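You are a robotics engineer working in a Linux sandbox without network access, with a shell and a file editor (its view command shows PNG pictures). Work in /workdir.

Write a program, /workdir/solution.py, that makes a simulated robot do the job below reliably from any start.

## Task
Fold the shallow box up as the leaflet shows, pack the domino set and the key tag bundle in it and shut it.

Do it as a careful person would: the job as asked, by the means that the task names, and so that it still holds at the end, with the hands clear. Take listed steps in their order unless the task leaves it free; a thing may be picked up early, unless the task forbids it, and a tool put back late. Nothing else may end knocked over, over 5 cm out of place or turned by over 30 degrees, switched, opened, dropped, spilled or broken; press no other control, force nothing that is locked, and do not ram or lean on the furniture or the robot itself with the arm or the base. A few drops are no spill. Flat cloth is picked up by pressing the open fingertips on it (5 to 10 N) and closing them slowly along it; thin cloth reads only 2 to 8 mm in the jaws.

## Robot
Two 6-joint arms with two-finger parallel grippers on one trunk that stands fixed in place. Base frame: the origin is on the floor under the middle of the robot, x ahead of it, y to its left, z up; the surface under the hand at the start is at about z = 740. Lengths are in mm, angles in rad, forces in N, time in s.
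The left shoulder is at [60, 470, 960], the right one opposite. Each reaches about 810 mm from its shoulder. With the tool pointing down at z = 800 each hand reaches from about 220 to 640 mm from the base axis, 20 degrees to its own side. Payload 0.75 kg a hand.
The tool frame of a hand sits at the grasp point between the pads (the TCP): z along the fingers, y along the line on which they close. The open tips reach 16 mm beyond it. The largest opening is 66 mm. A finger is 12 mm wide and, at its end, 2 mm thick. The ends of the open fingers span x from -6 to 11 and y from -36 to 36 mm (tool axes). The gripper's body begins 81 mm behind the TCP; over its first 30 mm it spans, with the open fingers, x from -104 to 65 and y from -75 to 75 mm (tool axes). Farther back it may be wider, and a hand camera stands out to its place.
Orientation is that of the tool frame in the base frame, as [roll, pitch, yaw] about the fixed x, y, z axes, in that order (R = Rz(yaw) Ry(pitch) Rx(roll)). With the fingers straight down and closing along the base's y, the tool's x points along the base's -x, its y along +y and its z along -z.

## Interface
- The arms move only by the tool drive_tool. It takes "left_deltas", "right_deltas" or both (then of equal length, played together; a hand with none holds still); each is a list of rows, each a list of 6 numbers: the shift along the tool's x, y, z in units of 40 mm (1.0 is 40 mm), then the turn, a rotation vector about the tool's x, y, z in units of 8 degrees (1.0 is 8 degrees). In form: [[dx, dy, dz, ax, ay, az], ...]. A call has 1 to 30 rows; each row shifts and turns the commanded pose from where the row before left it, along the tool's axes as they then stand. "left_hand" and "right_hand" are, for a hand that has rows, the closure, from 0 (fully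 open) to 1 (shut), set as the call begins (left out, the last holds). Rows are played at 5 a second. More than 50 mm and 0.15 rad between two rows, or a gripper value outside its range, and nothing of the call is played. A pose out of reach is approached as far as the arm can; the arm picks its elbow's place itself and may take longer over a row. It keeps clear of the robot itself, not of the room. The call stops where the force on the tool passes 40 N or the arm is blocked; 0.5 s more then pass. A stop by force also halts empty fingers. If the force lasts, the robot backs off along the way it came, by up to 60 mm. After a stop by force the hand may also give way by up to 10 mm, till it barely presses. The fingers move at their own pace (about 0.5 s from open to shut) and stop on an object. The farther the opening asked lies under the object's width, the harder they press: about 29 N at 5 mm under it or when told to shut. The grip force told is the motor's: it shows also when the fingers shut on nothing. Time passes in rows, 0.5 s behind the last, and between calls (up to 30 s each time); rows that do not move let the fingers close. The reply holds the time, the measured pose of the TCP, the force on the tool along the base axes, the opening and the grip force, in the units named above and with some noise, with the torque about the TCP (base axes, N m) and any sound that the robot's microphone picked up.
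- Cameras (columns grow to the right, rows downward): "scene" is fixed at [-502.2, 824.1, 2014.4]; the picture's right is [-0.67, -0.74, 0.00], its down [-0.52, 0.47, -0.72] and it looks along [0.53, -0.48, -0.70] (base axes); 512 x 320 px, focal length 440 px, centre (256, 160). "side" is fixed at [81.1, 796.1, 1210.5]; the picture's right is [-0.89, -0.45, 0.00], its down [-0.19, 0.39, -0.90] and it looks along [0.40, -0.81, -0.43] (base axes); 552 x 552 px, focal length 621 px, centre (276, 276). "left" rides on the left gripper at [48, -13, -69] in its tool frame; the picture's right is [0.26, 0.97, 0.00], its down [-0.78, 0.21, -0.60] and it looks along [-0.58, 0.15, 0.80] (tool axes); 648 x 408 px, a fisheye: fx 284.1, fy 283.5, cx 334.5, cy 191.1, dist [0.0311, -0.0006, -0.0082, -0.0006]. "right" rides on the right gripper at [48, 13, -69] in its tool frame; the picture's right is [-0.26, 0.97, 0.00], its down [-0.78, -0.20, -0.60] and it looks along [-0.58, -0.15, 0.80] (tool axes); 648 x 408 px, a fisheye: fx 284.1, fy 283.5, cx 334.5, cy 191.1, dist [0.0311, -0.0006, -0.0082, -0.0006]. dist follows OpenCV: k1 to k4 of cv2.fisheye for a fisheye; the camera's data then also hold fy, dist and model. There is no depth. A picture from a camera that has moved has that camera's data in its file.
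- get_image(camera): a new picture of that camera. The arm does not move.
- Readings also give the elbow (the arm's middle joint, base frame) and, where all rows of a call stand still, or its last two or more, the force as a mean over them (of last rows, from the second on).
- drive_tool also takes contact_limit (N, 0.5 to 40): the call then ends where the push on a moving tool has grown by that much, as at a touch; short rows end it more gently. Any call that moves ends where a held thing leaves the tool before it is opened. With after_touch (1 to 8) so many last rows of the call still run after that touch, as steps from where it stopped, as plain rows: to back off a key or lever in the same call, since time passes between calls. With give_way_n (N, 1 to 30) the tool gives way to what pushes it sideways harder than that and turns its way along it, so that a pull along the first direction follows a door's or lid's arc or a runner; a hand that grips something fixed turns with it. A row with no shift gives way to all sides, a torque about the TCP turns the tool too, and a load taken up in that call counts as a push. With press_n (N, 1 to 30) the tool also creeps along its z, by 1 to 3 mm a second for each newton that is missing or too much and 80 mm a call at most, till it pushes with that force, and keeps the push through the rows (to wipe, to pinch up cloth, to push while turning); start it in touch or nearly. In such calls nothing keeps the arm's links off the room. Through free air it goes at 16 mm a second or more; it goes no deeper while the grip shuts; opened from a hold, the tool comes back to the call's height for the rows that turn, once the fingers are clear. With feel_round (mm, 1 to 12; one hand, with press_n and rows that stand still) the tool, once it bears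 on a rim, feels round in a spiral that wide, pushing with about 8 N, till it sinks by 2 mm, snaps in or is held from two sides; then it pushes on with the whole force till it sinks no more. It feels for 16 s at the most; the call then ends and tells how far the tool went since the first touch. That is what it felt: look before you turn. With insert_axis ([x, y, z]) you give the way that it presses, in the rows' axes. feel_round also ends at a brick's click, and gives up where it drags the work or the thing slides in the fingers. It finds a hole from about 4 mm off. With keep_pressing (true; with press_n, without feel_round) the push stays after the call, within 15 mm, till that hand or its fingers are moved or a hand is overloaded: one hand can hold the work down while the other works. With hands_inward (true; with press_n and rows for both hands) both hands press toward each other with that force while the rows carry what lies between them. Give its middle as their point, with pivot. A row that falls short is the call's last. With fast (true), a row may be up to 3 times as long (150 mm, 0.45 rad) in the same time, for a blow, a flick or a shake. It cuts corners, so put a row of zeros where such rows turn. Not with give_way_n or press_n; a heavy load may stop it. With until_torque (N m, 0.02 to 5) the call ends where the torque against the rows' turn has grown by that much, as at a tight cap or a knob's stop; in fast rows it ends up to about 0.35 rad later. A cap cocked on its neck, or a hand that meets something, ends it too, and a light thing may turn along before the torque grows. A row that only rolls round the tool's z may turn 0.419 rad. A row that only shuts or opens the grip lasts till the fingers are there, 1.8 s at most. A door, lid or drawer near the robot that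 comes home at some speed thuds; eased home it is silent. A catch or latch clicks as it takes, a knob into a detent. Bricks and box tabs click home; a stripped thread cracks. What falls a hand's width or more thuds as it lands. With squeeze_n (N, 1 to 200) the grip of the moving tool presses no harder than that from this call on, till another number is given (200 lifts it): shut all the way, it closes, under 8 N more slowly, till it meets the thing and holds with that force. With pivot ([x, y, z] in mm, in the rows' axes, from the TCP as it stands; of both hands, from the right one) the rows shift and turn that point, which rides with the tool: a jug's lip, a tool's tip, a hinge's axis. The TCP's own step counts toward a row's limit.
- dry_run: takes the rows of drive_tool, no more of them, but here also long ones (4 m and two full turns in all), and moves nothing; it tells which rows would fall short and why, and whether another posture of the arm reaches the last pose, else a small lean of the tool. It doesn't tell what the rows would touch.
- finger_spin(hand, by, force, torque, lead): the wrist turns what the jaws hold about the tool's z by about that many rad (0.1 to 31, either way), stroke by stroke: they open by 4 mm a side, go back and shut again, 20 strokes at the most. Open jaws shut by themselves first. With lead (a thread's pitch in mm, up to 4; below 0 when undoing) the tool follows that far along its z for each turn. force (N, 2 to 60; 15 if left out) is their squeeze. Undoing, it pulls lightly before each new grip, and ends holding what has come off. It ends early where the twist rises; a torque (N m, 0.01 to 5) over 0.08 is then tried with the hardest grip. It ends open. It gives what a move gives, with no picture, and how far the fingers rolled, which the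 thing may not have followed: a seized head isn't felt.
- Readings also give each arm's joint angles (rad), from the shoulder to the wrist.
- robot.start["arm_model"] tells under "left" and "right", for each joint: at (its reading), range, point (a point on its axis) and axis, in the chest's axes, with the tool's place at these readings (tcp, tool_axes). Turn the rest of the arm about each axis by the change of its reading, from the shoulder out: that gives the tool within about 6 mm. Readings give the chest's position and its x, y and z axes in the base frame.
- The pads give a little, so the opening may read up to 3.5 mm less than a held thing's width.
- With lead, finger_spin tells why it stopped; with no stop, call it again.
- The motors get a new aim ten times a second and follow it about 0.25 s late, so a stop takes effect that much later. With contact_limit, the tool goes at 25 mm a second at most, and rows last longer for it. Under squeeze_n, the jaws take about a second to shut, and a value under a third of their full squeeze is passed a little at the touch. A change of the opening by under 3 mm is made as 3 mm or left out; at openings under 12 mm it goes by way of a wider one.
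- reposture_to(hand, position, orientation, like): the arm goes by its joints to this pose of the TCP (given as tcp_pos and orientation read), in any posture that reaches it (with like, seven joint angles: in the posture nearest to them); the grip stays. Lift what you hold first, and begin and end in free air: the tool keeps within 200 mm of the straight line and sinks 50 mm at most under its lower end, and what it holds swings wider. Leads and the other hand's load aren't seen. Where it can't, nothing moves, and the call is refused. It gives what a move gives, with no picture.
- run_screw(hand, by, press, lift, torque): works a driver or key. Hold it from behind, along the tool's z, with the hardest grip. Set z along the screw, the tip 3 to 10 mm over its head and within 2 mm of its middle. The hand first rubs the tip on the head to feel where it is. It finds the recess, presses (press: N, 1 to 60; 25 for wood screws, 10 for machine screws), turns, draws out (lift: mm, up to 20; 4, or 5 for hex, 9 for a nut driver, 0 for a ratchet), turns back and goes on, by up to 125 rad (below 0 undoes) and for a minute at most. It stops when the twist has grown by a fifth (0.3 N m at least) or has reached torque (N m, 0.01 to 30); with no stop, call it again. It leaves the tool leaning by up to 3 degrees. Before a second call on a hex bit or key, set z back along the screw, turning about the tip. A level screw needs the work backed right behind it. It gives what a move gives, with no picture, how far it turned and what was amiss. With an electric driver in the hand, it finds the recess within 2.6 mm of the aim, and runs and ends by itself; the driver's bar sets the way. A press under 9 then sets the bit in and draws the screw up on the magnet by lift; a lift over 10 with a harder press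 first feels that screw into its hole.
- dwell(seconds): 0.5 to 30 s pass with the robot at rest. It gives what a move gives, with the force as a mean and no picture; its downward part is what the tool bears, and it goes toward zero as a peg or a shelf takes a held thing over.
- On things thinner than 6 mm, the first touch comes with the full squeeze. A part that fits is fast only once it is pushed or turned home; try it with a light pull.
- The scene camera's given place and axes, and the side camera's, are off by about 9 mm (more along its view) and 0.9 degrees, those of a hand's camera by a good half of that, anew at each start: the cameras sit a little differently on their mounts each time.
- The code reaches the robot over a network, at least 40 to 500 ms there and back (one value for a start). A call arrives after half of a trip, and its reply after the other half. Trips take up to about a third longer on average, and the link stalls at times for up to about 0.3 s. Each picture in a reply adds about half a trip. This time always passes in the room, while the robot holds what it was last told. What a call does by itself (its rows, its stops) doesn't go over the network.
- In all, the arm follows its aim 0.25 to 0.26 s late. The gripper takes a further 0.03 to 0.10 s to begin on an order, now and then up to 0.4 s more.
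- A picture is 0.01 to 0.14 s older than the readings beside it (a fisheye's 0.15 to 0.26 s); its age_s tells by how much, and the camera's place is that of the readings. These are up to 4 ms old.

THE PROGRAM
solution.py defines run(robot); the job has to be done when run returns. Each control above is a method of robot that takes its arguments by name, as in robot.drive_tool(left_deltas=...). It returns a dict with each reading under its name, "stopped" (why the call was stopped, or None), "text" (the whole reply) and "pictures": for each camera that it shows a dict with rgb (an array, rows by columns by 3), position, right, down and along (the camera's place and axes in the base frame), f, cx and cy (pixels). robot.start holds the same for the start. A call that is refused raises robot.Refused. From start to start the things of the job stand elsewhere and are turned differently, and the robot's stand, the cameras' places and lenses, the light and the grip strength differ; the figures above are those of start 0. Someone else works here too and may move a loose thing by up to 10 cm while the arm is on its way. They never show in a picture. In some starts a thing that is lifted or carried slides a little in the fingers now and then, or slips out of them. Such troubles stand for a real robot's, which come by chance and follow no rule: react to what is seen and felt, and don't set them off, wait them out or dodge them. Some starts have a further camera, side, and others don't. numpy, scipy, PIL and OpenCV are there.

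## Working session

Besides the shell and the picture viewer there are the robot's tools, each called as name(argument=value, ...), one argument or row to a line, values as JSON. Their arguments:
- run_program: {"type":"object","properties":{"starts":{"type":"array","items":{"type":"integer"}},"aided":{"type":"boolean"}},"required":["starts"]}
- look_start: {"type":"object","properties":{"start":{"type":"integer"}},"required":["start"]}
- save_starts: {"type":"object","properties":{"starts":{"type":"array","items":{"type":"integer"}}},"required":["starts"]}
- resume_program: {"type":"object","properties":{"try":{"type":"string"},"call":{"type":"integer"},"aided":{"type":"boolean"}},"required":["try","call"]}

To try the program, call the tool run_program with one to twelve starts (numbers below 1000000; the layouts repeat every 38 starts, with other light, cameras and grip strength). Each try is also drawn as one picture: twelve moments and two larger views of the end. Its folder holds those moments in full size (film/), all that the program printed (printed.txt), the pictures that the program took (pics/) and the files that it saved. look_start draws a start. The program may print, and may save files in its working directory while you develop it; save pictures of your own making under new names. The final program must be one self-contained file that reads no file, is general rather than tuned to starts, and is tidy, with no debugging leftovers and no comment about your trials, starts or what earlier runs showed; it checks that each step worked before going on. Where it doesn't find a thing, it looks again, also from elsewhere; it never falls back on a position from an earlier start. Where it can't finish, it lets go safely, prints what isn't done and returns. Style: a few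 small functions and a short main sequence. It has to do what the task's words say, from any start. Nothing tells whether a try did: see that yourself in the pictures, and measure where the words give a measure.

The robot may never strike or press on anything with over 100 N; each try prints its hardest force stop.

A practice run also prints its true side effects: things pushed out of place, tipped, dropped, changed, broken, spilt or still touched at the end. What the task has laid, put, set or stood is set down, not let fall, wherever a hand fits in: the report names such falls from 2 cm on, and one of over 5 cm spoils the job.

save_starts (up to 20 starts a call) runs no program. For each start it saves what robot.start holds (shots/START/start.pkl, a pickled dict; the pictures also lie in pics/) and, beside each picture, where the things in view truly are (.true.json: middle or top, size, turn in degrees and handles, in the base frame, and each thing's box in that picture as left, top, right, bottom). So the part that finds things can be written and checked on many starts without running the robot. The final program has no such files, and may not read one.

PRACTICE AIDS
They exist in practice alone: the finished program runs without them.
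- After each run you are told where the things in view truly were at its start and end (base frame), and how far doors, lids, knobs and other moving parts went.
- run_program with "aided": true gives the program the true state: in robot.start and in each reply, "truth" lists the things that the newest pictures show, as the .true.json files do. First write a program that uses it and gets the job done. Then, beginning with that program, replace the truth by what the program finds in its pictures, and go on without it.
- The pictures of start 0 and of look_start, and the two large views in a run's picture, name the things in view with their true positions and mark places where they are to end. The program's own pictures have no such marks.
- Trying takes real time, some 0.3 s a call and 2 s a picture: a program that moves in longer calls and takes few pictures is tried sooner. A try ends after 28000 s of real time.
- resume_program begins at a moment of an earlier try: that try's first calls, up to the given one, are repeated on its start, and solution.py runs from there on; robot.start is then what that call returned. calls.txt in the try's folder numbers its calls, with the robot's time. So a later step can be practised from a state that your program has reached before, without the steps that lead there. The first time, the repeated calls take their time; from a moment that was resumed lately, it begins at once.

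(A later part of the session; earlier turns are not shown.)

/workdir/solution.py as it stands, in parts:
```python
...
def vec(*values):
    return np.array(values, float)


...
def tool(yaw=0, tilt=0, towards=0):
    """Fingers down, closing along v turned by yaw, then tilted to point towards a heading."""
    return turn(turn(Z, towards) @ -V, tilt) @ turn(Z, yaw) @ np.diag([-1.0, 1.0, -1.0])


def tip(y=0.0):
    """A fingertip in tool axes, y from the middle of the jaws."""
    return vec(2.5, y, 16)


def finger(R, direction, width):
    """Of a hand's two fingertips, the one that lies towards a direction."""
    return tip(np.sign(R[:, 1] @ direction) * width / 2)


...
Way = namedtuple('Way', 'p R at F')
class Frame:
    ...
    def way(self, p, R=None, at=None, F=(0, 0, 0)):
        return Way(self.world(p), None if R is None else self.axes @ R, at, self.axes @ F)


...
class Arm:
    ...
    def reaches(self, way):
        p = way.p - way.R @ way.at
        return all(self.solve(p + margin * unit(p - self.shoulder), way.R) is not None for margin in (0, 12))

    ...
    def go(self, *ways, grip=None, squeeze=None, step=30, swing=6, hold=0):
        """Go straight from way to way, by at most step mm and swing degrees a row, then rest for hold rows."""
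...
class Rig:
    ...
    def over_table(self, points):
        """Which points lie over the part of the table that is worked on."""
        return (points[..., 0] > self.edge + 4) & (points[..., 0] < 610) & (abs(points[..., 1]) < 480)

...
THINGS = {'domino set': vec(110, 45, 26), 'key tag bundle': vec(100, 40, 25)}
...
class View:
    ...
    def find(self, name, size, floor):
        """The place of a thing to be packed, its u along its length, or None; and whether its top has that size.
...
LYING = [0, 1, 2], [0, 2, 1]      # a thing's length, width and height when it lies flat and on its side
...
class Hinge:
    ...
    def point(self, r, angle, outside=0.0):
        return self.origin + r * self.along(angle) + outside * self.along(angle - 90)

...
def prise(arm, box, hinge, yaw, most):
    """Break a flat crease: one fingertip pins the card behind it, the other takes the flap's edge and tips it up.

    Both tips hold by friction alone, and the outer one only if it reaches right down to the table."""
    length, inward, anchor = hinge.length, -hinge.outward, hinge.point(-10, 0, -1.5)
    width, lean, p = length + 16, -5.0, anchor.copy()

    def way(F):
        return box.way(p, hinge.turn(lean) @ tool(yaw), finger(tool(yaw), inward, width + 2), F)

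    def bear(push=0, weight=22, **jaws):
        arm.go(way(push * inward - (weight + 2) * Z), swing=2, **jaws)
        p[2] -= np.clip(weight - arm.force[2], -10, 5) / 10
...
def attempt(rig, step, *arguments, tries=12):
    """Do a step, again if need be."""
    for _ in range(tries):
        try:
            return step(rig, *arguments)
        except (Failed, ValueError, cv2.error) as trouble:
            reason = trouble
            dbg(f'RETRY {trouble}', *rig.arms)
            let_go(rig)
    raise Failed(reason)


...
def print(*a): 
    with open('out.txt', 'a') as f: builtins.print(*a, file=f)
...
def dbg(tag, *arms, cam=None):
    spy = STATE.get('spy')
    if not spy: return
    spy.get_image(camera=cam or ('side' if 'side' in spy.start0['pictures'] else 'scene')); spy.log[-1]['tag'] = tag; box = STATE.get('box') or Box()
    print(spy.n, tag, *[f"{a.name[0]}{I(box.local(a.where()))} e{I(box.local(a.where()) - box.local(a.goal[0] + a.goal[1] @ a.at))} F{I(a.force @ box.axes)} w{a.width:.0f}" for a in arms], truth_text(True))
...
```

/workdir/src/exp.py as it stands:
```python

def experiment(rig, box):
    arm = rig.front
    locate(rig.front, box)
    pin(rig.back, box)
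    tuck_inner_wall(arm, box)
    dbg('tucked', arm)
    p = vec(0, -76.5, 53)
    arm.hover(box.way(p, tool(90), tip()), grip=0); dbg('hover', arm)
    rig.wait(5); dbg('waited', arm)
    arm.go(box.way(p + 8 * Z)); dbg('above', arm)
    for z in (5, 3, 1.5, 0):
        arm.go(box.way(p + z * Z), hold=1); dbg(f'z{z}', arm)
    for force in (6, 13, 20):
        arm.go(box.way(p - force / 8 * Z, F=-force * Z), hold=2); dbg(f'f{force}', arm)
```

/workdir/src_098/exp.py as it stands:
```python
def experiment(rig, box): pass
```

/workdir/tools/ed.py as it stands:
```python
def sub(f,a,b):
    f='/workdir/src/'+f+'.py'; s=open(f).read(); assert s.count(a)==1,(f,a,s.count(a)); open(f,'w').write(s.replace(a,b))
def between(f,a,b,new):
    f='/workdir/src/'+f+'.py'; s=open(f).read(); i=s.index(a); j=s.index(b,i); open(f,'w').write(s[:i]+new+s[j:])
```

```bash
cd /workdir; cat src/look.py; cat src/dev.py; cat tools/build.sh
```

```text
# ---------------------------------------------------------------- finding things

WORLD, GRASP = Frame(), tool(0, 10)
LYING = [0, 1, 2], [0, 2, 1]      # a thing's length, width and height when it lies flat and on its side


def rest(*arms):
    """Take hands out of the way, the upper one first, each high over its own end of the table."""
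    for arm in sorted(arms, key=lambda arm: -arm.target()[2]):
        way = WORLD.way((310, 400 * arm.side, 250), tool(), tip())
        if np.linalg.norm(arm.target(way.at) - way.p) > 1:
            arm.rise(120)
            try:
                arm.jump(way)
            except Failed:      # the other hand is too near for a move by the joints
                arm.go(Way(arm.target() + 100 * unit(way.p - arm.target()), None, None, np.zeros(3)))
                arm.jump(way)


def vantage(arm, target, R, distance):
    """The hand's place from which its camera sees a point clear of the fingers."""
    return Way(target - R @ (distance * vec(-0.3, 0.1 * arm.side, 0.95)), R, arm.mount[0], np.zeros(3))


def look_from(arm, way):
    arm.jump(way)
    return View.take(arm)


def find_blank(rig):
    """Find the blank roughly, and mirror the world if its lid lies on the right."""
    for arm in rig.arms:
        arm.go(grip=0, squeeze=200)
        rest(arm)
    for side, y in ((0, -40), (1, 40), (0, -200), (1, 200)):
        arm, box = rig.arms[side], Box(450, 0, 0)
        view = look_from(arm, WORLD.way((290, y, 290), tool(), tip()))
        rest(arm)
        view.search(box, 400, 180)
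        if align(view, box):
            if abs(box.pose[2]) > 90:
                rig.face(-rig.mirror[1])
                box.pose = vec(box.pose[0], -box.pose[1], (-box.pose[2]) % 360 - 180)
            return box
    raise Failed('the blank was not found')


def survey(rig):
    """Calibrate both arms and their cameras on the flat blank, and map the table."""
    postures = ((0, 0, 0), (0, 35, -90), (-80, 0, 0), (-80, 35, 90), (0, 35, 90), (40, 40, 20), (90, 35, 0),
                (90, 0, 0), (90, 25, 180), (165, 20, 0))
    for distance in (250, 280, 230):
        box, matches, rig.views = find_blank(rig), [], []
        for arm in rig.arms:
            s, target = -arm.side, box.world((0, 70 + 160 * arm.side, 0))
            target[0] = np.clip(target[0], 400, 440)
            ways = [vantage(arm, target, tool(s * yaw, tilt, s * towards), distance) for yaw, tilt, towards in postures]
            views = [look_from(arm, way) for way in ways if arm.reaches(way)]
            matches += filter(None, (align(view, box) for view in views))
            rest(arm)
            rig.views += [*views, View.take(arm)]
        if matches:
            calibrate(rig, box, matches)
            matches = [(view, *match[:2]) for view in rig.views if len((match := view.match(box, 6))[1]) > 30]
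        if all(sum(view.arm is arm for view, _, _ in matches) >= 6 for arm in rig.arms):
            if calibrate(rig, box, matches).max() < 1.2:
                rig.edge = ROOM.points()[(table_map(rig).sum(1) > 60).argmax(), 0, 0]
                for arm in rig.arms:
                    arm.resync()
                return box
    raise Failed('the cameras could not be calibrated on the blank')


def table_map(rig):
    return np.any([view.sample(view.table, ROOM.points()) > 0.9 for view in rig.views], 0)


def locate(arm, box):
    """Measure where the box lies, and how far the creases that have been worked are folded."""
    pose, before = box.pose, box.angles
    v = -50 if arm is arm.rig.front else 235
    for u, shift, z in ((-60, 0, 140), (-70, 40, 220), (-30, -30, 180)):
        arm.hover(box.way((u, v + shift * arm.side, 0), tool(), tip()), OPEN, z)
        view = View.take(arm)
        for moved in (False, True):
            box.pose, box.angles = pose.copy(), dict(before)
            if moved:
                view.search(box, 130, 40)
            view.scan(box)
            if view.fit(box):
                box.expected = {}
                return
        box.pose, box.angles = pose, before
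    raise Failed('the box was not found as expected')


def arm_for(rig, place):
    return rig.arms[int(place.pose[1] > 0)]


def grasp_tool(arm, place):
    """The hand's orientation for taking a thing across its width, leaning outward if the thing lies far off."""
    heading = np.degrees(np.arctan2(*(place.world(0 * Z) - arm.shoulder)[1::-1])) - place.pose[2]
    choices = [turn(turn(Z, heading) @ -V, tilt) @ GRASP for tilt in range(0, 41, 4)]
    return next((R for R in choices if all(arm.reaches(place.way(z * Z, R, tip())) for z in (12, 110))), choices[-1])


def look_down(arm, place, distance):
    """Look at a place between the open fingers."""
    R = grasp_tool(arm, place)
    p = 26 * Z - R @ vec(-0.3 * distance, 0, distance)
    arm.hover(place.way(p, R, tip()), OPEN, p[2])
    return View.take(arm)


def find_thing(rig, box, name):
    """Look for a thing where it was last seen, then all over the table. The hand ends up over it."""
    spots = [Frame(x, y * side) for x, y in ((460, 380), (600, 330), (580, 500), (430, 180)) for side in (-1, 1)]
    for place in filter(None, [rig.things.get(name), *spots]):
        for distance in (210, 90, 90, 130, 90)[place not in spots:]:
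            arm, last = arm_for(rig, place), place
            u, v, _ = box.local(place.world(0 * Z))
            view, floor = look_down(arm, place, distance), CARD * (abs(u) < 110 and -80 < v < 285)
            place, whole = max((view.find(name, THINGS[name][order], floor) for order in LYING), key=lambda found: found[1])
            if not place or arm_for(rig, place) is not arm:
                break
            if whole and distance < 200 and np.linalg.norm((place.pose - last.pose)[:2]) < 25:
                rig.things[name] = place
                return place
        rest(arm)
    raise Failed(f'the {name} was not found')



# ================================================================ DEV HARNESS (not in the final program)
import os, pickle, time, traceback
np.set_printoptions(suppress=True, linewidth=220, formatter={'float': lambda v: f'{v:.1f}'.rstrip('0').rstrip('.')})
I = lambda v: str(np.round(v).astype(int).tolist()).replace(' ', '')
AB = lambda n: ''.join(w[0] for w in n.split()[2:]).upper() if n != 'shallow box lid' else 'lid'
import builtins
def print(*a): 
    with open('out.txt', 'a') as f: builtins.print(*a, file=f)
class Spy:
    def __init__(s, robot): s.r = robot; s.start = robot.start; s.Refused = robot.Refused; s.log = []; s.n = 0; s.truth = robot.start.get('truth'); s.rig = None
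    def __getattr__(s, name):
        def f(**k):
            s.n += 1
            try: r = getattr(s.r, name)(**k)
            except s.r.Refused as e: print(s.n, 'REFUSED', name, str(e)[:150]); s.n -= 1; raise
            e = dict(n=s.n, f=name, r={a: b for a, b in r.items() if a not in ('arm_model', 'pictures')})
            if name == 'get_image':
                e['pic'] = r['pictures'][k['camera']]; e['cam'] = k['camera']; s.truth = r.get('truth')
            else:
                if r['stopped']: print(s.n, 'STOP', r['stopped'][8:70])
                for l in r['text'].split('\n'):
                    if 'out of reach' in l: print(s.n, 'SHORT', l[:5], l[-70:])
                    if l.startswith('heard'): print(s.n, l)
            if s.rig: e['arms'] = {a.name: dict(goal=a.goal, at=a.at, push=a.push, errors=a.errors, side=a.side, sent=a.sent, slack=a.slack, aim=a.aim) for a in s.rig.arms}
            if STATE.get('box'): e['box'] = (STATE['box'].pose.copy(), dict(STATE['box'].angles))
            s.log.append(e); return r
        return f
STATE = {}
def truth_text(short=False):
    spy = STATE['spy']; T = spy.truth
    if not T: return ''
    m = spy.rig.mirror[1]; b = [t for t in T if t['name'] == 'shallow box']; out = ''
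    if b and STATE.get('box'):
        p = vec(b[0]['centre'][0], b[0]['centre'][1] * m, b[0]['yaw'] if m > 0 else 180 - b[0]['yaw']); d = STATE['box'].pose - p; d[2] = (d[2] + 180) % 360 - 180
        out = f"d{d - STATE.setdefault('bias', d)}" if not short else ''
    seen = STATE.setdefault('seen', {}); new = {AB(t['name']): round(t['now']) for t in T if 'now' in t}
    new = {k: v for k, v in sorted(new.items()) if abs(v - seen.get(k, 0)) > 1.5}; seen.update(new)
    return out + ' ' + ' '.join(f'{k}{v}' for k, v in new.items())
def trace(t):
    with open('out.txt', 'a') as f: f.write(t + ' ')
def dbg(tag, *arms, cam=None):
    spy = STATE.get('spy')
    if not spy: return
    spy.get_image(camera=cam or ('side' if 'side' in spy.start0['pictures'] else 'scene')); spy.log[-1]['tag'] = tag; box = STATE.get('box') or Box()
    print(spy.n, tag, *[f"{a.name[0]}{I(box.local(a.where()))} e{I(box.local(a.where()) - box.local(a.goal[0] + a.goal[1] @ a.at))} F{I(a.force @ box.axes)} w{a.width:.0f}" for a in arms], truth_text(True))
SN = lambda n: n if isinstance(n, str) else ''.join(w[0] for w in n[0].split()) + '+-'[n[1] < 0]
_locate, _calibrate = locate, calibrate
def locate(arm, box):
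    STATE['box'] = box; expect = box.expected
    try: _locate(arm, box)
    finally:
        if 'spy' in STATE and (expect or np.abs(box.pose - STATE.get('last', 0)).max() > 2): STATE['last'] = box.pose.copy(); print(STATE['spy'].n, 'at', box.pose, *[f'{SN(n)}={box.angles[n]:.0f}' for n in expect], '|', truth_text())
def calibrate(rig, box, matches):
    e = _calibrate(rig, box, matches); STATE['box'] = box
    print('cal', len(matches), 'of', len(rig.views) - 2, 'miss', round(np.median(e), 2), round(e.max(), 2), box.pose, rig.front.errors[:6], rig.back.errors[:6]); return e
def save_state(i, rig, box, spy):
    arms = [{k: v for k, v in a.__dict__.items() if k != 'rig'} for a in rig.arms]
    views = [(v.arm.side, v.joints, v.lens) for v in rig.views] if i <= 1 else []
    rest = {k: v for k, v in rig.__dict__.items() if k not in ('robot', 'front', 'back', 'arms', 'views', 'things')}
    pickle.dump(dict(i=i, arms=arms, views=views, rig=rest, things={k: (*v.pose, v.height - TABLE) for k, v in rig.things.items()}, box=box.__dict__, bias=STATE.get('bias', 0), start0=spy.start0), open(f'state{spy.n}.pkl', 'wb'))
def load_state(d, n, spy):
    S = pickle.load(open(f'/workdir/runs/{d}/state{n}.pkl', 'rb')); spy.start = spy.start0 = S['start0']; spy.n = n; rig = Rig(spy); rig.__dict__.update(S['rig'])
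    for a, v in zip(rig.arms, S['arms']): a.__dict__.update(v)
    rig.views = [View(rig.arms[int(s > 0)], j, l) for s, j, l in S['views']]; rig.things = {k: Frame(*v) for k, v in S['things'].items()}
    box = STATE['box'] = Box(); box.__dict__.update(S['box']); STATE['bias'] = S['bias']; return S['i'], rig, box
def which(prefix, now):
    if not isinstance(prefix, str): return prefix
    import glob; best = []
    for f in glob.glob(f'/workdir/runs/{prefix}_start*/state*.pkl'):
        r = pickle.load(open(f, 'rb'))['rig']['reading']
        best.append((sum(abs(np.subtract(r[k], now[k])).sum() for k in ('left_joint angles', 'right_joint angles')) + abs(r['t'] - now['t']) / 300, f.split('/')[-2], int(f.split('state')[-1][:-4])))
    print('resume', min(best)); return min(best)[1:]
def run(robot):
    spy = STATE['spy'] = Spy(robot); spy.start0 = robot.start; first, box = 0, None
    if DEV.get('resume'): first, rig, box = load_state(*which(DEV['resume'], robot.start), spy)
    else: rig = Rig(spy)
    spy.rig = rig; t0 = time.time()
    try:
        if box is None: box = attempt(rig, survey, tries=2); print('edge', rig.edge, 'flip', rig.mirror[1]); truth_text()
        if DEV.get('exp'): experiment(rig, box); return
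        for i, (_, step, *a) in list(enumerate(STEPS))[first:]:
            save_state(i, rig, box, spy)
            if i == DEV.get('stop'): break
            if i in DEV.get('skip', ()): continue
            print('==', i, step.__name__, *map(SN, [x if not isinstance(x, int) else str(x) for x in a]), spy.n); attempt(rig, step, box, *a, tries=DEV.get('tries', 3))
        else: rest(*rig.arms); print('ALL DONE')
    except Failed as e: print('FAILED', spy.n, e); dbg('failed', *rig.arms) if STATE.get('box') else 0
    except Exception: print(traceback.format_exc()[-700:])
    finally: pickle.dump(dict(log=spy.log, start=spy.start0, mirror=rig.mirror), open('log.pkl', 'wb')); print('real', round(time.time() - t0)); builtins.print(''.join(open('out.txt').readlines()[-3:])[-250:])
#!/bin/bash
# tools/build.sh            -> final program;  tools/build.sh "dict(...)" -> with harness
cd /workdir
if [ -z "$1" ]; then cat src/core.py src/vision.py src/look.py src/skills.py src/main.py | grep -Ev '^ *(dbg|trace)\(' > solution.py
else (cat src/core.py src/vision.py src/look.py src/skills.py src/main.py; echo "DEV = $1"; cat src/dev.py src/exp.py) > solution.py; fi
python -c "import ast;ast.parse(open('solution.py').read())"
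```

```bash
cd /workdir; cat src/vision.py
```

```text
# ---------------------------------------------------------------- the box

CARD = 3.0
THINGS = {'domino set': vec(110, 45, 26), 'key tag bundle': vec(100, 40, 25)}
Panel = namedtuple('Panel', 'parent crease outward corners')


def blank():
    """The panels of the flat blank, parents first. Paired ones carry the sign of their u."""
    def whole(*half):
        return [*half, *((-u, v) for u, v in reversed(half))]
    panels = {
        'base': Panel(None, (0, 0), V, whole((76.5, -81.6), (76.5, 81.6))),
        'front': Panel('base', (0, -81.6), -V, whole((77.7, -131.5), (77.7, -81.6))),
        'top': Panel('front', (0, -131.5), -V, whole((73.7, -138.4), (73.7, -131.5))),
        'inner': Panel('top', (0, -138.4), -V, whole((25, -185.5), (28, -188.7), (55, -188.7), (58, -185.5),
                                                     (70.5, -185.5), (73.5, -138.4))),
        'back': Panel('base', (0, 81.6), V, whole((75.5, 81.6), (75.5, 131.8))),
        'lid': Panel('back', (0, 131.8), V, whole((72, 131.8), (72, 284.6))),
        'flap': Panel('lid', (0, 284.6), V, whole((67.5, 284.6), (54, 325)))}
    for s in (1, -1):
        def half(*corners):
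            return [(s * u, v) for u, v in corners][::s]
        panels['side', s] = Panel('base', (76.5 * s, 0), s * U, half(
            (76.5, -78.2), (126.3, -78.2), (126.3, 78.2), (76.5, 78.2)))
        panels['front ear', s] = Panel(('side', s), (0, -78.2), -V, half(
            (79, -137.3), (114, -137.3), (124.5, -117), (124.5, -78.2), (79, -78.2)))
        panels['back ear', s] = Panel(('side', s), (0, 78.2), V, half(
            (79, 78.2), (124.5, 78.2), (124.5, 116), (115, 135.6), (79, 135.6)))
        panels['wing', s] = Panel('lid', (72 * s, 0), s * U, half(
            (72, 138.5), (80, 141), (88, 146), (94, 152), (104, 167), (113.3, 183), (113.3, 261), (72, 277)))
    return panels


def rim(corners):
    """Points along an outline on the card's two faces, and the outward direction at each."""
    points, normals = [], []
    for a, b in zip(np.array(corners, float), np.roll(corners, -1, 0)):
        length = np.linalg.norm(b - a)
        for d in np.arange(2.5, length - 2, 4):
            points.append([[*a + (b - a) * d / length, z] for z in (0, CARD)])
            normals.append([(b - a)[1] / length, (a - b)[0] / length, 0])
    return np.array(points), np.array(normals)


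PANELS = blank()
RIMS = {name: rim(panel.corners) for name, panel in PANELS.items()}


class Box(Frame):
    """Where the box lies and how far each of its creases is folded."""

    def __init__(self, *pose):
        super().__init__(*pose)
        self.angles = dict.fromkeys(PANELS, 0.0)
        self.expected = {}      # the angles that the work since the last look should have given
        self.loose = set()      # the creases that have been broken

    def placements(self):
        placed = {None: (self.axes, self.world(np.zeros(3)))}
        for name, panel in PANELS.items():
            (R, t), crease = placed[panel.parent], vec(*panel.crease, CARD / 2)
            fold = R @ turn((panel.outward[1], -panel.outward[0], 0), self.angles[name])
            placed[name] = fold, t + (R - fold) @ crease
        return [(name, *placed[name]) for name in PANELS]

    def edges(self):
        """Points on the panels' edges, with the directions outward and along the edge."""
        parts = [(RIMS[name][0] @ R.T + t, RIMS[name][1] @ R.T, np.cross(Z, RIMS[name][1]) @ R.T)
                 for name, R, t in self.placements()]
        return [np.concatenate(part) for part in zip(*parts)]

    def silhouette(self, eye, grid):
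        """The part of the table that the box hides from an eye."""
        mask = np.zeros(grid.shape, np.uint8)
        for name, R, t in self.placements():
            corners = np.array([(u, v, z) for u, v in PANELS[name].corners for z in (0, CARD)]) @ R.T + t
            cv2.fillConvexPoly(mask, cv2.convexHull(np.int32(grid.pixels(corners, eye) * 16)), 1, shift=4)
        return mask


# ---------------------------------------------------------------- seeing

class Grid:
    """A map of the table: rows along x, columns along y."""

    def __init__(self, centre, half, cell):
        self.corner, self.cell = np.subtract(centre[:2], half), cell
        self.shape = tuple(int(2 * h / cell) + 1 for h in half)

    def points(self, height=0):
        xy = np.moveaxis(np.indices(self.shape), 0, -1) * self.cell + self.corner
        return np.dstack([xy, np.full(self.shape, TABLE + height)])

    def pixels(self, points, eye):
        """Column and row of the places that lie behind the points, seen from the eye."""
        scale = (eye[2] - TABLE) / np.maximum(eye[2] - points[..., 2:], 10)
        return ((eye[:2] + (points[..., :2] - eye[:2]) * scale - self.corner) / self.cell)[..., ::-1]


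ROOM = Grid((500, 0), (340, 700), 4)


class View:
    """A hand camera's picture. Its pixels are sorted by their colour relative to the blue table's."""

    def __init__(self, arm, joints, picture):
        self.arm, self.joints, self.lens = arm, joints, picture
        rgb = cv2.GaussianBlur(picture['rgb'].astype(np.float32), (0, 0), 0.8) + 4
        log = np.log(rgb)
        colour = np.dstack([log[..., 0] - log[..., 1], log[..., 1] - log[..., 2], log.max(2)])
        blue = (log[..., 2] - log[..., 0] > 0.2) & (rgb.max(2) > 70)
        check(blue.sum() > 2000, 'the table is not in view')
        red, yellow, light = np.moveaxis(colour - np.median(colour[blue], 0), 2, 0)
        self.table = (red + yellow < 0.3) & (light > -0.9)
        self.card = (red + yellow > 0.74) & (red < 0.8) & (light > -1.0)
        self.colours = {'domino set': (yellow - 0.6 * red > 0.31) & (abs(red - 0.4) < 0.2) & (light > -0.6),
                        'key tag bundle': (red > 0.9) & (light > -0.8)}
        self.warmth = rgb[..., 0] - rgb[..., 2]

    @classmethod
    def take(cls, arm):
        arm.rig.wait(0.5)
        return cls(arm, arm.joints, arm.rig.robot.get_image(camera=arm.name)['pictures'][arm.name])

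    @property
    def camera(self):
        return self.arm.camera(self.joints)

    def sample(self, image, points, camera=None):
        """What an image of this view holds at an array of points in the room."""
        (eye, axes), lens = camera or self.camera, self.lens
        x, y, z = np.moveaxis((points - eye) @ axes, -1, 0)
        r = np.hypot(x, y) + 1e-9
        angle = np.minimum(np.arctan2(r, z), 1.4)
        scale = angle * np.polyval([*lens['dist'][::-1], 1], angle ** 2) / r
        return cv2.remap(np.float32(image), np.float32(lens['f'] * x * scale + lens['cx']),
                         np.float32(lens['fy'] * y * scale + lens['cy']), cv2.INTER_LINEAR)

    def table_outline(self, grid):
        solid = cv2.erode(np.uint8(self.sample(self.table, grid.points()) > 0.9), np.ones((3, 3)), iterations=2)
        return cv2.fillConvexPoly(solid, cv2.convexHull(cv2.findNonZero(solid)), 1) if solid.any() else solid

    def evidence(self, grid):
        """A map with 1 where card shows within the table's outline, -1 where the table shows, else 0."""
        table, card = (self.sample(image, grid.points()) for image in (self.table, self.card))
        return card * (self.table_outline(grid) | self.arm.rig.over_table(grid.points())) - table

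    def search(self, box, shift, swing, step=4):
        """Put the box where its silhouette agrees best with the picture, within a shift and swing of its place."""
        evidence, found = cv2.copyMakeBorder(self.evidence(ROOM), 85, 85, 85, 85, cv2.BORDER_CONSTANT), []
        near = np.uint8(np.linalg.norm(ROOM.points()[..., :2] - box.pose[:2], axis=2) < shift)
        for box.pose[2] in box.pose[2] + np.arange(-swing, swing + 1, step):
            shape = box.silhouette(self.camera[0], Grid(box.pose, (340, 340), ROOM.cell))
            _, score, _, at = cv2.minMaxLoc(cv2.matchTemplate(evidence, np.float32(shape), cv2.TM_CCORR), near)
            found.append((score, *ROOM.corner + vec(*at[::-1]) * ROOM.cell, box.pose[2]))
        box.pose = vec(*max(found)[1:])

    def scan(self, box):
        """Set the worked creases to what agrees best with the picture, between their former and expected angles."""
        grid, before, expected = Grid(box.pose, (260, 380), 2), dict(box.angles), box.expected
        evidence, eye = self.evidence(grid), self.camera[0]

        def score(angles):
            box.angles.update(angles)
            return (box.silhouette(eye, grid) * evidence).sum() - 0.6 * sum(abs(angles[n] - expected[n]) for n in angles)
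        for names in (expected, *([name] for name in expected)):
            choices = [{n: before[n] + f * (expected[n] - before[n]) for n in names} for f in np.linspace(0, 1, 12)]
            box.angles.update(max(choices, key=score))

    def fit(self, box):
        """Fit the box's place and angles to its outline. Tells whether they agree."""
        names = [name for name in PANELS if name in box.expected or box.angles[name]]

        def residuals(x):
            box.pose = x[:3]
            box.angles.update(zip(names, x[3:]))
            return misses(box.edges()[0][index], planes, camera)
        x = prior = np.r_[box.pose, [box.angles[name] for name in names]]
        camera, spread = self.camera, np.r_[30, 30, 10, [12 if name in box.expected else 1.5 for name in names]]
        for reach in (14, 8, 4, 3):
            index, planes, share = self.match(box, reach)
            x = robust_fit(residuals, x, spread, reach / 4, prior)
            residuals(x)
        return share > 0.75 and len(planes) > 50

    def find(self, name, size, floor):
        """The place of a thing to be packed, its u along its length, or None; and whether its top has that size.

        Side faces may add to the patch of its colour, but only towards the camera."""
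        grid = Grid((500, 0), (280, 680), 2)
        mask = np.uint8(self.sample(self.colours[name], grid.points(floor + size[2])) > 0.5)
        mask = cv2.morphologyEx(mask, cv2.MORPH_CLOSE, np.ones((5, 5))) * self.table_outline(grid)
        mask = cv2.morphologyEx(mask, cv2.MORPH_OPEN, np.ones((7, 7)))
        points = grid.points()[..., :2]
        middle = points.reshape(-1, 2)[cv2.GaussianBlur(np.float32(mask), (0, 0), 15).argmax()]
        points = points[(mask > 0) & (np.linalg.norm(points - middle, axis=2) < 90)]
        if len(points) < 120:
            return None, False
        centre, sides, yaw = cv2.minAreaRect(np.float32(points))
        place = Frame(*centre, (yaw + 90 * (sides[0] > sides[1])) % 180 - 90, floor)
        eye, excess = place.local(self.camera[0]), np.sort(sides)[::-1] + 2 - size[:2]
        flanks = size[2] / eye[2] * np.maximum(abs(eye[:2]) - size[:2] / 2, 0)
        place.pose[:2] -= place.axes[:2, :2] @ (np.sign(eye[:2]) * np.clip(excess, 0, flanks) / 2)
        return place, np.all((-8 < excess) & (excess < 8 + flanks))

    def match(self, box, reach, camera=None):
        """Find the box's outline against the table, up to reach mm from where it should be.

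        Gives the edge points found, the plane of sight that each lies in (camera axes) and the share found."""
        eye, axes = camera or self.camera
        points, outward, along = box.edges()
        normals = unit(np.cross(points[:, 0] - eye, along))
        normals *= np.sign((normals * outward).sum(1, keepdims=True))
        face = ((points[:, 1] - points[:, 0]) * normals).sum(1) > 0
        points, grid = points[np.arange(len(face)), face * 1], Grid(box.pose, (400, 400), 1)
        column, row = np.clip(np.rint(grid.pixels(points + 3 * normals, eye)), 0, 800).astype(int).T
        index = np.flatnonzero(box.silhouette(eye, grid)[row, column] == 0)
        steps = np.arange(-reach - 3, reach + 3.1, 0.5)
        lines = points[index, None] + normals[index, None] * steps[:, None]
        card, table, warmth = (self.sample(image, lines, (eye, axes)) for image in (self.card, self.table, self.warmth))
        drop = (warmth[:, 4:-8] - warmth[:, 8:-4]) * (card[:, :-12] > 0.5) * (table[:, 12:] > 0.5)
        seen = drop.max(1) > 4
        wrong = (table.min(1) > 0.5) | (card.min(1) > 0.5) & self.arm.rig.over_table(lines[:, -1])
        rays = lines[np.arange(len(index)), drop.argmax(1) + 6] - eye
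        planes = unit(np.cross(rays, along[index])) * 200 / np.linalg.norm(rays, axis=1, keepdims=True)
        return (index[seen], face[index][seen] * 1), planes[seen] @ axes, seen.sum() / max((seen | wrong).sum(), 1)


def misses(points, planes, camera):
    """How far points lie off their planes of sight, as if seen from 200 mm."""
    return ((points - camera[0]) @ camera[1] * planes).sum(1)


def robust_fit(residuals, x, spread, scale, prior=None):
    """Gauss-Newton with Cauchy weights; x is drawn towards the prior by its spread."""
    prior = x if prior is None else prior
    for _ in range(4):
        r = residuals(x)
        J = np.array([residuals(x + d) - r for d in np.eye(len(x)) * 0.01]).T * 100
        weighted = J.T * 0.1 / (1 + (r / scale) ** 2)
        x = x - np.linalg.solve(weighted @ J + np.diag(spread ** -2.0), weighted @ r + (x - prior) / spread ** 2)
    return x


def align(view, box):
    """Match the flat blank in a view whose camera is not calibrated yet."""
    box, x = Box(*box.pose), np.zeros(6)
    view.search(box, 70, 12)
    points, (eye, axes) = box.edges()[0], view.camera

    def camera(x):
        return eye + x[:3], turn(x[3:]) @ axes
    for reach in (20, 12, 8, 5, 3, 3):
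        index, planes, share = view.match(box, reach, camera(x))
        x = robust_fit(lambda x: misses(points[index], planes, camera(x)), x, vec(30, 30, 10, 5, 5, 5), reach / 4, 0 * x)
    return (view, index, planes) if share > 0.8 and len(planes) > 80 else None


def calibrate(rig, box, matches):
    """Fit both arms' errors and the blank's place to all matches. Gives each view's typical miss."""
    def residuals(x):
        box.pose, rig.front.errors, rig.back.errors = x[:3], x[3:18], x[18:]
        points = box.edges()[0]
        return [misses(points[index], planes, view.camera) for view, index, planes in matches]
    x = prior = np.r_[box.pose, np.zeros(30)]
    spread = np.r_[50, 50, 10, ([1, 1, 1, 2, 2, 3] + [4] * 3 + [0.5] * 3 + [1.5] * 3) * 2]
    for scale in (20, 5, 1.5):
        x = robust_fit(lambda x: np.concatenate(residuals(x)), x, spread, scale, prior)
    return np.array([np.median(abs(r)) for r in residuals(x)])
```

resume_program(
  try="100_start26",
  call=617,
  aided=true,
)

```text
start 26: the program ran to its end; ended at 891 s after 52 calls; force stops 0; side effects: flat box is still touched; flat box roll is still touched; picture: runs/101_start26/film.png
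truly, at the start (base frame, mm): shallow box middle [453.0, -17.0, 741.0], turned -10.0 degrees; domino set middle [444.0, -399.0, 753.0], turned 100.0 degrees; shallow box inside top [453.0, -16.0, 743.0], turned -10.0 degrees; key tag bundle middle [577.0, 327.0, 752.0], turned -4.0 degrees; shallow box left back ear middle [370.0, 104.0, 741.0], turned to 0.0 degrees (shut 90.0, open 0.0); shallow box left lid wing middle [398.0, 206.0, 741.0], turned to 0.0 degrees (shut 90.0, open 0.0); shallow box left side middle [352.0, 0.0, 741.0], turned to -0.0 degrees (shut 90.0, open 0.0); shallow box back wall middle [470.0, 88.0, 741.0], turned to -0.0 degrees (shut 90.0, open 0.0); shallow box lid middle [487.0, 188.0, 741.0], turned to 0.0 degrees (shut 90.0, open 0.0); shallow box left front ear middle [334.0, -106.0, 741.0], turned to -0.0 degrees (shut 90.0, open 0.0); shallow box wall top middle [430.0, -151.0, 741.0], turned to -0.0 degrees (shut 90.0, open 0.0); shallow box front wall middle [435.0, -123.0, 741.0], turned to -0.0 degrees (shut 90.0, open 0.0); shallow box inner wall middle [425.0, -178.0, 741.0], turned to 0.0 degrees (shut 90.0, open 0.0); shallow box lid flap middle [504.0, 283.0, 741.0], turned to 0.0 degrees (shut 90.0, open 0.0); shallow box right back ear middle [570.0, 70.0, 741.0], turned to 0.0 degrees (shut 90.0, open 0.0); shallow box right lid wing middle [578.0, 176.0, 741.0], turned to 0.0 degrees (shut 90.0, open 0.0)
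truly, at the end (base frame, mm): shallow box middle [415.0, -86.0, 741.0], turned -1.0 degrees; domino set middle [440.0, -433.0, 753.0], turned -180.0 degrees; shallow box inside top [415.0, -85.0, 743.0], turned -1.0 degrees; key tag bundle middle [440.0, 430.0, 752.0], turned 0.0 degrees; shallow box wall top middle [414.0, -164.0, 792.0], turned to 88.4 degrees (shut 90.0, open 0.0); shallow box back wall middle [417.0, 20.0, 742.0], turned to 0.1 degrees (shut 90.0, open 0.0); shallow box inner wall middle [414.0, -161.0, 767.0], turned to 90.7 degrees (shut 90.0, open 0.0); shallow box front wall middle [414.0, -168.0, 767.0], turned to 90.5 degrees (shut 90.0, open 0.0); shallow box left front ear middle [366.0, -164.0, 767.0], turned to 90.0 degrees (shut 90.0, open 0.0); shallow box right front ear middle [461.0, -165.0, 767.0], turned to 90.0 degrees (shut 90.0, open 0.0); shallow box right back ear middle [513.0, 10.0, 766.0], turned to -44.9 degrees (shut 90.0, open 0.0); shallow box left back ear middle [321.0, 14.0, 766.0], turned to -43.9 degrees (shut 90.0, open 0.0); shallow box right side middle [492.0, -88.0, 767.0], turned to 89.6 degrees (shut 90.0, open 0.0); shallow box left side middle [338.0, -85.0, 767.0], turned to 89.7 degrees (shut 90.0, open 0.0); shallow box lid middle [419.0, 122.0, 742.0], turned to -0.2 degrees (shut 90.0, open 0.0); shallow box right lid wing middle [510.0, 124.0, 742.0], turned to 0.1 degrees (shut 90.0, open 0.0)
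truly, parts that move: shallow box left back ear turns from 90 (shut) to 0 (open) degrees: 0 at the start, -77.3 to 0 on the way, -43.9 at the end; shallow box left lid wing turns from 90 (shut) to 0 (open) degrees: 0 at the start, 0 to 0.1 on the way, 0.1 at the end; shallow box left side turns from 90 (shut) to 0 (open) degrees: -0 at the start, -0 to 160.5 on the way, 89.7 at the end; shallow box back wall turns from 90 (shut) to 0 (open) degrees: -0 at the start, -0 to 0.7 on the way, 0.1 at the end; shallow box lid turns from 90 (shut) to 0 (open) degrees: 0 at the start, -0.2 to 0 on the way, -0.2 at the end; shallow box left front ear turns from 90 (shut) to 0 (open) degrees: -0 at the start, -77.3 to 148 on the way, 90 at the end; shallow box wall top turns from 90 (shut) to 0 (open) degrees: -0 at the start, -0.7 to 91.6 on the way, 88.4 at the end; shallow box front wall turns from 90 (shut) to 0 (open) degrees: -0 at the start, -0.1 to 90.5 on the way, 90.5 at the end
667 f13 r[0,-75,53] e[0,2,1] F[0,0,18] w0  IW91 WT88
669 f20 r[0,-75,53] e[0,2,2] F[0,-1,25] w0  
real 105
```

```bash
cd /workdir; cat runs/101_start26/out.txt
```

```text
621 at [414.6 -90.1 -1.5] | d[0.4 -1.3 -0.9] FW51 IW37 LBE-44 LFE88 LS90 RBE-45 RFE87 RS90 WT40
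632 STOP in row 2 (right hand): the held thing left the tool; the comma
635 STOP in row 2 (right hand): the held thing left the tool; the comma
638 deep r[-3,-83,5] e[-3,0,-4] F[3,2,-2] w17  FW90 IW108 LFE90 RFE90 WT70
640 pinched r[-3,-76,5] e[-3,2,-4] F[3,7,0] w8  IW110
648 tucked r[0,-80,98] e[0,-1,-2] F[0,0,-1] w40  IW105 WT74
651 hover r[2,-76,96] e[2,1,6] F[-1,-1,0] w0  
653 waited r[1,-76,95] e[1,0,5] F[-1,-1,0] w0  
655 above r[0,-76,63] e[0,1,2] F[0,0,1] w0  
657 z5 r[0,-76,58] e[0,0,0] F[1,0,1] w0  
659 z3 r[0,-76,56] e[0,0,0] F[0,1,1] w0  
661 z1.5 r[0,-76,55] e[0,0,1] F[0,0,0] w0  
663 z0 r[0,-76,54] e[0,0,1] F[-1,0,3] w0  IW102 WT77
664 heard: click, click
665 f6 r[0,-75,54] e[0,2,2] F[0,-1,13] w0  IW97 WT82
667 f13 r[0,-75,53] e[0,2,1] F[0,0,18] w0  IW91 WT88
669 f20 r[0,-75,53] e[0,2,2] F[0,-1,25] w0  
real 105
```

```bash
cd /workdir; awk '/== 10 lock_front/,/== 11/' runs/100_start26/out.txt | cut -c1-170
```

```text
== 10 lock_front 617
630 STOP in row 3 (right hand): the held thing left the tool; the comma
635 STOP in row 2 (right hand): the held thing left the tool; the comma
638 deep r[-4,-80,5] e[-4,3,-4] F[1,3,-4] w17  FW89 IW96 LFE90 RFE90 WT75
640 pinched r[-4,-75,5] e[-4,3,-4] F[3,6,0] w8  IW110 WT70
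648 tucked  
655 pressed r[2,-75,53] e[2,1,2] F[1,0,26] w0  FW51 IW70 LFE88 RFE88 WT52
661 at [414.8 -87.2 -1] front=49 top=69 inner=42 | d[0.6 0.5 -0.3] IW64 WT50
662 RETRY the tabs are not in their slots r[-59,-52,136] e[1,0,-4] F[1,2,-1] w66 l[0,63,5] e[-1,2,0] F[0,-1,26] w0  
694 deep r[-2,-81,8] e[-2,3,-1] F[3,3,1] w18  FW89 IW99 LFE90 RFE90 WT71
696 pinched r[-1,-76,8] e[-1,2,-1] F[3,4,0] w9  IW110
704 tucked  IW108
711 pressed r[1,-77,52] e[1,-1,2] F[1,0,24] w0  FW51 IW69 LFE88 RFE88 WT53
717 at [415.6 -86.2 -0.5] front=50 top=66 inner=49 | d[0.4 -0.5 -0.9] IW65 WT50
718 RETRY the tabs are not in their slots r[-60,-51,136] e[1,-1,-4] F[1,1,-1] w66 l[2,64,5] e[-1,4,-1] F[0,-1,25] w0  
749 deep r[-3,-79,9] e[-3,4,0] F[2,3,-2] w17  FW89 IW100 LFE90 RFE90 WT71
751 pinched r[-3,-74,8] e[-3,4,-1] F[3,4,0] w8  IW110
759 tucked  IW108
766 pressed r[0,-76,52] e[0,0,2] F[2,1,24] w0  FW51 IW69 LFE88 RFE88 WT53
772 at [415.9 -82.8 -0.3] front=51 top=62 inner=53 | d[0.7 -0 -0.7] IW65 WT50
773 RETRY the tabs are not in their slots r[-59,-52,136] e[1,0,-4] F[0,1,-1] w66 l[0,64,5] e[-2,4,-1] F[1,-2,24] w0  
804 deep r[-3,-79,8] e[-3,4,-1] F[1,2,-1] w18  FW89 IW101 LFE90 RFE90 WT72
806 pinched r[-3,-75,8] e[-3,4,-1] F[2,5,0] w8  IW110 WT70
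814 tucked  
821 pressed r[0,-77,52] e[0,0,2] F[0,-2,26] w0  FW51 IW69 LFE88 RFE88 WT53
827 at [417 -81 0.1] front=52 top=63 inner=51 | d[1.8 -1.2 -0.3] IW65 WT50
828 RETRY the tabs are not in their slots r[-60,-52,137] e[2,-1,-3] F[3,1,-1] w66 l[0,63,6] e[0,3,0] F[-1,-1,24] w0  
860 deep r[-2,-79,10] e[-2,4,1] F[2,3,-2] w18  FW89 IW100 LFE90 RFE90 WT70
862 pinched r[-2,-74,10] e[-2,4,1] F[2,5,0] w8  IW111
870 tucked  IW106 WT73
874 heard: click, click
877 pressed r[1,-75,53] e[1,2,3] F[1,1,23] w0  IW91 WT88
883 at [416.6 -78.7 0.5] front=93 top=86 inner=90 | d[0.4 -1.9 -0.8] 
== 11 loosen w+ 883
```

```bash
cd /workdir; ls v | head -50; ls tools
```

```text
058_start12.png
058_start30.png
M0.pkl
M18.pkl
M25.pkl
a.png
b.png
cal.pkl
cal3.pkl
cal4.pkl
left0.png
left20.png
scene0.png
brief.sh
build.sh
calib1.py
calib2.py
calib3.py
calib4.py
colour.py
colour2.py
ed.py
extent.py
fitbody.py
fr.py
geom.py
lean.py
locs.py
ls_starts.py
nlib.py
offline.py
out.sh
peek.py
plot.py
prises.py
sag.py
sheet.py
span.py
templ.py
templ2.py
tips.py
tipzoom.py
topview.py
trace.py
```

```bash
cd /workdir; python - <<'E'
exec(open('tools/ed.py').read())
sub('main','''            dbg(f'RETRY {trouble}', *rig.arms)
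''','''            print(f'{step.__name__}: {trouble}')
            dbg(f'RETRY {trouble}', *rig.arms)
''')
sub('skills','''    """Break a flat crease: one fingertip pins the card behind it, the other takes the flap's edge and tips it up.

    Both tips hold by friction alone, and the outer one only if it reaches right down to the table."""''','''    """Break a flat crease: one fingertip pins the card behind it, the other takes the flap's edge and tips it up.

    Both tips hold by friction alone, and the outer one only if it reaches right down to the table. The hand
    leans over in stages, up to `most` degrees. Tells whether the flap stayed on the finger."""''')
E
cp src/exp.py dev/exp_lock.py; printf '\ndef experiment(rig, box):\n    pass\n' > src/exp.py
tools/build.sh; wc -l solution.py; grep -n "dbg\|trace\|I(" solution.py; python -m pyflakes solution.py 2>&1 | head; awk 'length>125' solution.py | cut -c1-160; sed -n '/^def prise/,/^def sweep/p' solution.py | head -30
```

```text
1336 solution.py
python3.13: No module named pyflakes
    arm.go(box.way(start), box.way(first), *map(way, np.linspace(24, min(end, 150), (min(end, 150) - 18) // 6)), step=8, hold=1)
           box.way(hinge.point(length - 6, min(76, end * 0.5), 3)), box.way(hinge.point(length + 45, min(84, end * 0.55), 8)))
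        return box.way(vec(76.5 * s, -78.2, 1.5) + lean @ (twist @ (-36 * V) + height * Z), lean @ twist @ tool(90 * s), tip())
        if all(arm.rig.over_table(q - 12 * U) and q[0] > 275 and arm.reaches(Way(q + z * Z, R, tip(), None)) for q in points for z in (0, 90)):
           *(Way(p * flat + height + 2 * heading, None, None, pull * heading - weight * Z) for p, heading in zip(points, headings)),
def prise(arm, box, hinge, yaw, most):
    """Break a flat crease: one fingertip pins the card behind it, the other takes the flap's edge and tips it up.

    Both tips hold by friction alone, and the outer one only if it reaches right down to the table. The hand
    leans over in stages, up to `most` degrees. Tells whether the flap stayed on the finger."""
    length, inward, anchor = hinge.length, -hinge.outward, hinge.point(-10, 0, -1.5)
    width, lean, p = length + 16, -5.0, anchor.copy()

    def way(F):
        return box.way(p, hinge.turn(lean) @ tool(yaw), finger(tool(yaw), inward, width + 2), F)

    def bear(push=0, weight=22, **jaws):
        arm.go(way(push * inward - (weight + 2) * Z), swing=2, **jaws)
        p[2] -= np.clip(weight - arm.force[2], -10, 5) / 10

    def rock(step):
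        """Lean until the weight is on the inner tip or, leaning back, on the outer one."""
        nonlocal lean
        while -7 < lean < 1 and np.sign(step) * arm.torque @ box.axes @ hinge.axis > -12 * arm.force[2]:
            lean += step
            bear()
    arm.hover(way(0 * Z), grip=width)
    arm.press(way(0 * Z), 20)
    p = box.local(arm.target())
    rock(0.35)
    p[:2], width = anchor[:2], length + 9
    bear(grip=length - 4, squeeze=10, hold=6)
    width = arm.width
    bear(grip=width + 1, hold=3)
    rock(-0.3)
```

```bash
cd /workdir; python - <<'E'
exec(open('tools/ed.py').read())
sub('skills','''    arm.go(box.way(start), box.way(first), *map(way, np.linspace(24, min(end, 150), (min(end, 150) - 18) // 6)), step=8, hold=1)
''','''    angles = np.linspace(24, min(end, 150), (min(end, 150) - 18) // 6)
    arm.go(box.way(start), box.way(first), *map(way, angles), step=8, hold=1)
''')
sub('skills','''           box.way(hinge.point(length - 6, min(76, end * 0.5), 3)), box.way(hinge.point(length + 45, min(84, end * 0.55), 8)))
''','''           box.way(hinge.point(length - 6, min(76, end * 0.5), 3)),
           box.way(hinge.point(length + 45, min(84, end * 0.55), 8)))
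''')
sub('skills','''        return box.way(vec(76.5 * s, -78.2, 1.5) + lean @ (twist @ (-36 * V) + height * Z), lean @ twist @ tool(90 * s), tip())
''','''        p = vec(76.5 * s, -78.2, 1.5) + lean @ (twist @ (-36 * V) + height * Z)
        return box.way(p, lean @ twist @ tool(90 * s), tip())
''')
sub('main','''        if all(arm.rig.over_table(q - 12 * U) and q[0] > 275 and arm.reaches(Way(q + z * Z, R, tip(), None)) for q in points for z in (0, 90)):
''','''        if all(arm.rig.over_table(q - 12 * U) and q[0] > 275 and arm.reaches(Way(q + z * Z, R, tip(), None))
               for q in points for z in (0, 90)):
''')
sub('main','''           *(Way(p * flat + height + 2 * heading, None, None, pull * heading - weight * Z) for p, heading in zip(points, headings)),
           step=10)
''','''           *(Way(p * flat + height + 2 * heading, None, None, pull * heading - weight * Z)
             for p, heading in zip(points, headings)), step=10)
''')
E
tools/build.sh; awk 'length>122' solution.py | cut -c1-160; python - <<'E'
import ast,sys
src=open('/workdir/solution.py').read()
t=ast.parse(src)
# unused locals / names
for f in ast.walk(t):
    if isinstance(f,ast.FunctionDef):
        st={n.id for n in ast.walk(f) if isinstance(n,ast.Name) and isinstance(n.ctx,ast.Store)}|{a.arg for a in f.args.args}
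        ld={n.id for n in ast.walk(f) if isinstance(n,ast.Name) and isinstance(n.ctx,ast.Load)}
        u=st-ld-{'_','self'}
        if u: print(f.name,u)
import re
for n in [x.name for x in ast.walk(t) if isinstance(x,(ast.FunctionDef,ast.ClassDef))]:
    if len(re.findall(r'\b'+n+r'\b',src))<2: print('unused',n)
E
rm -rf src_102; cp -r src src_102
```

```text
        R, camera = Rotation.from_euler('xyz', start[self.name + '_orientation']).as_matrix(), start['pictures'][self.name]
            place, whole = max((view.find(name, THINGS[name][order], floor) for order in LYING), key=lambda found: found[1])
unused run
```

```bash
cd /workdir; python - <<'E'
exec(open('tools/ed.py').read())
sub('core','''        R, camera = Rotation.from_euler('xyz', start[self.name + '_orientation']).as_matrix(), start['pictures'][self.name]
''','''        R = Rotation.from_euler('xyz', start[self.name + '_orientation']).as_matrix()
        camera = start['pictures'][self.name]
''')
sub('look','''            place, whole = max((view.find(name, THINGS[name][order], floor) for order in LYING), key=lambda found: found[1])
''','''            found = [view.find(name, THINGS[name][order], floor) for order in LYING]
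            place, whole = max(found, key=lambda result: result[1])
''')
E
tools/build.sh; rm -rf src_102; cp -r src src_102; wc -l solution.py; python -c "import solution; print(len(solution.STEPS))"; rm -rf __pycache__
```

```text
1342 solution.py
22
```

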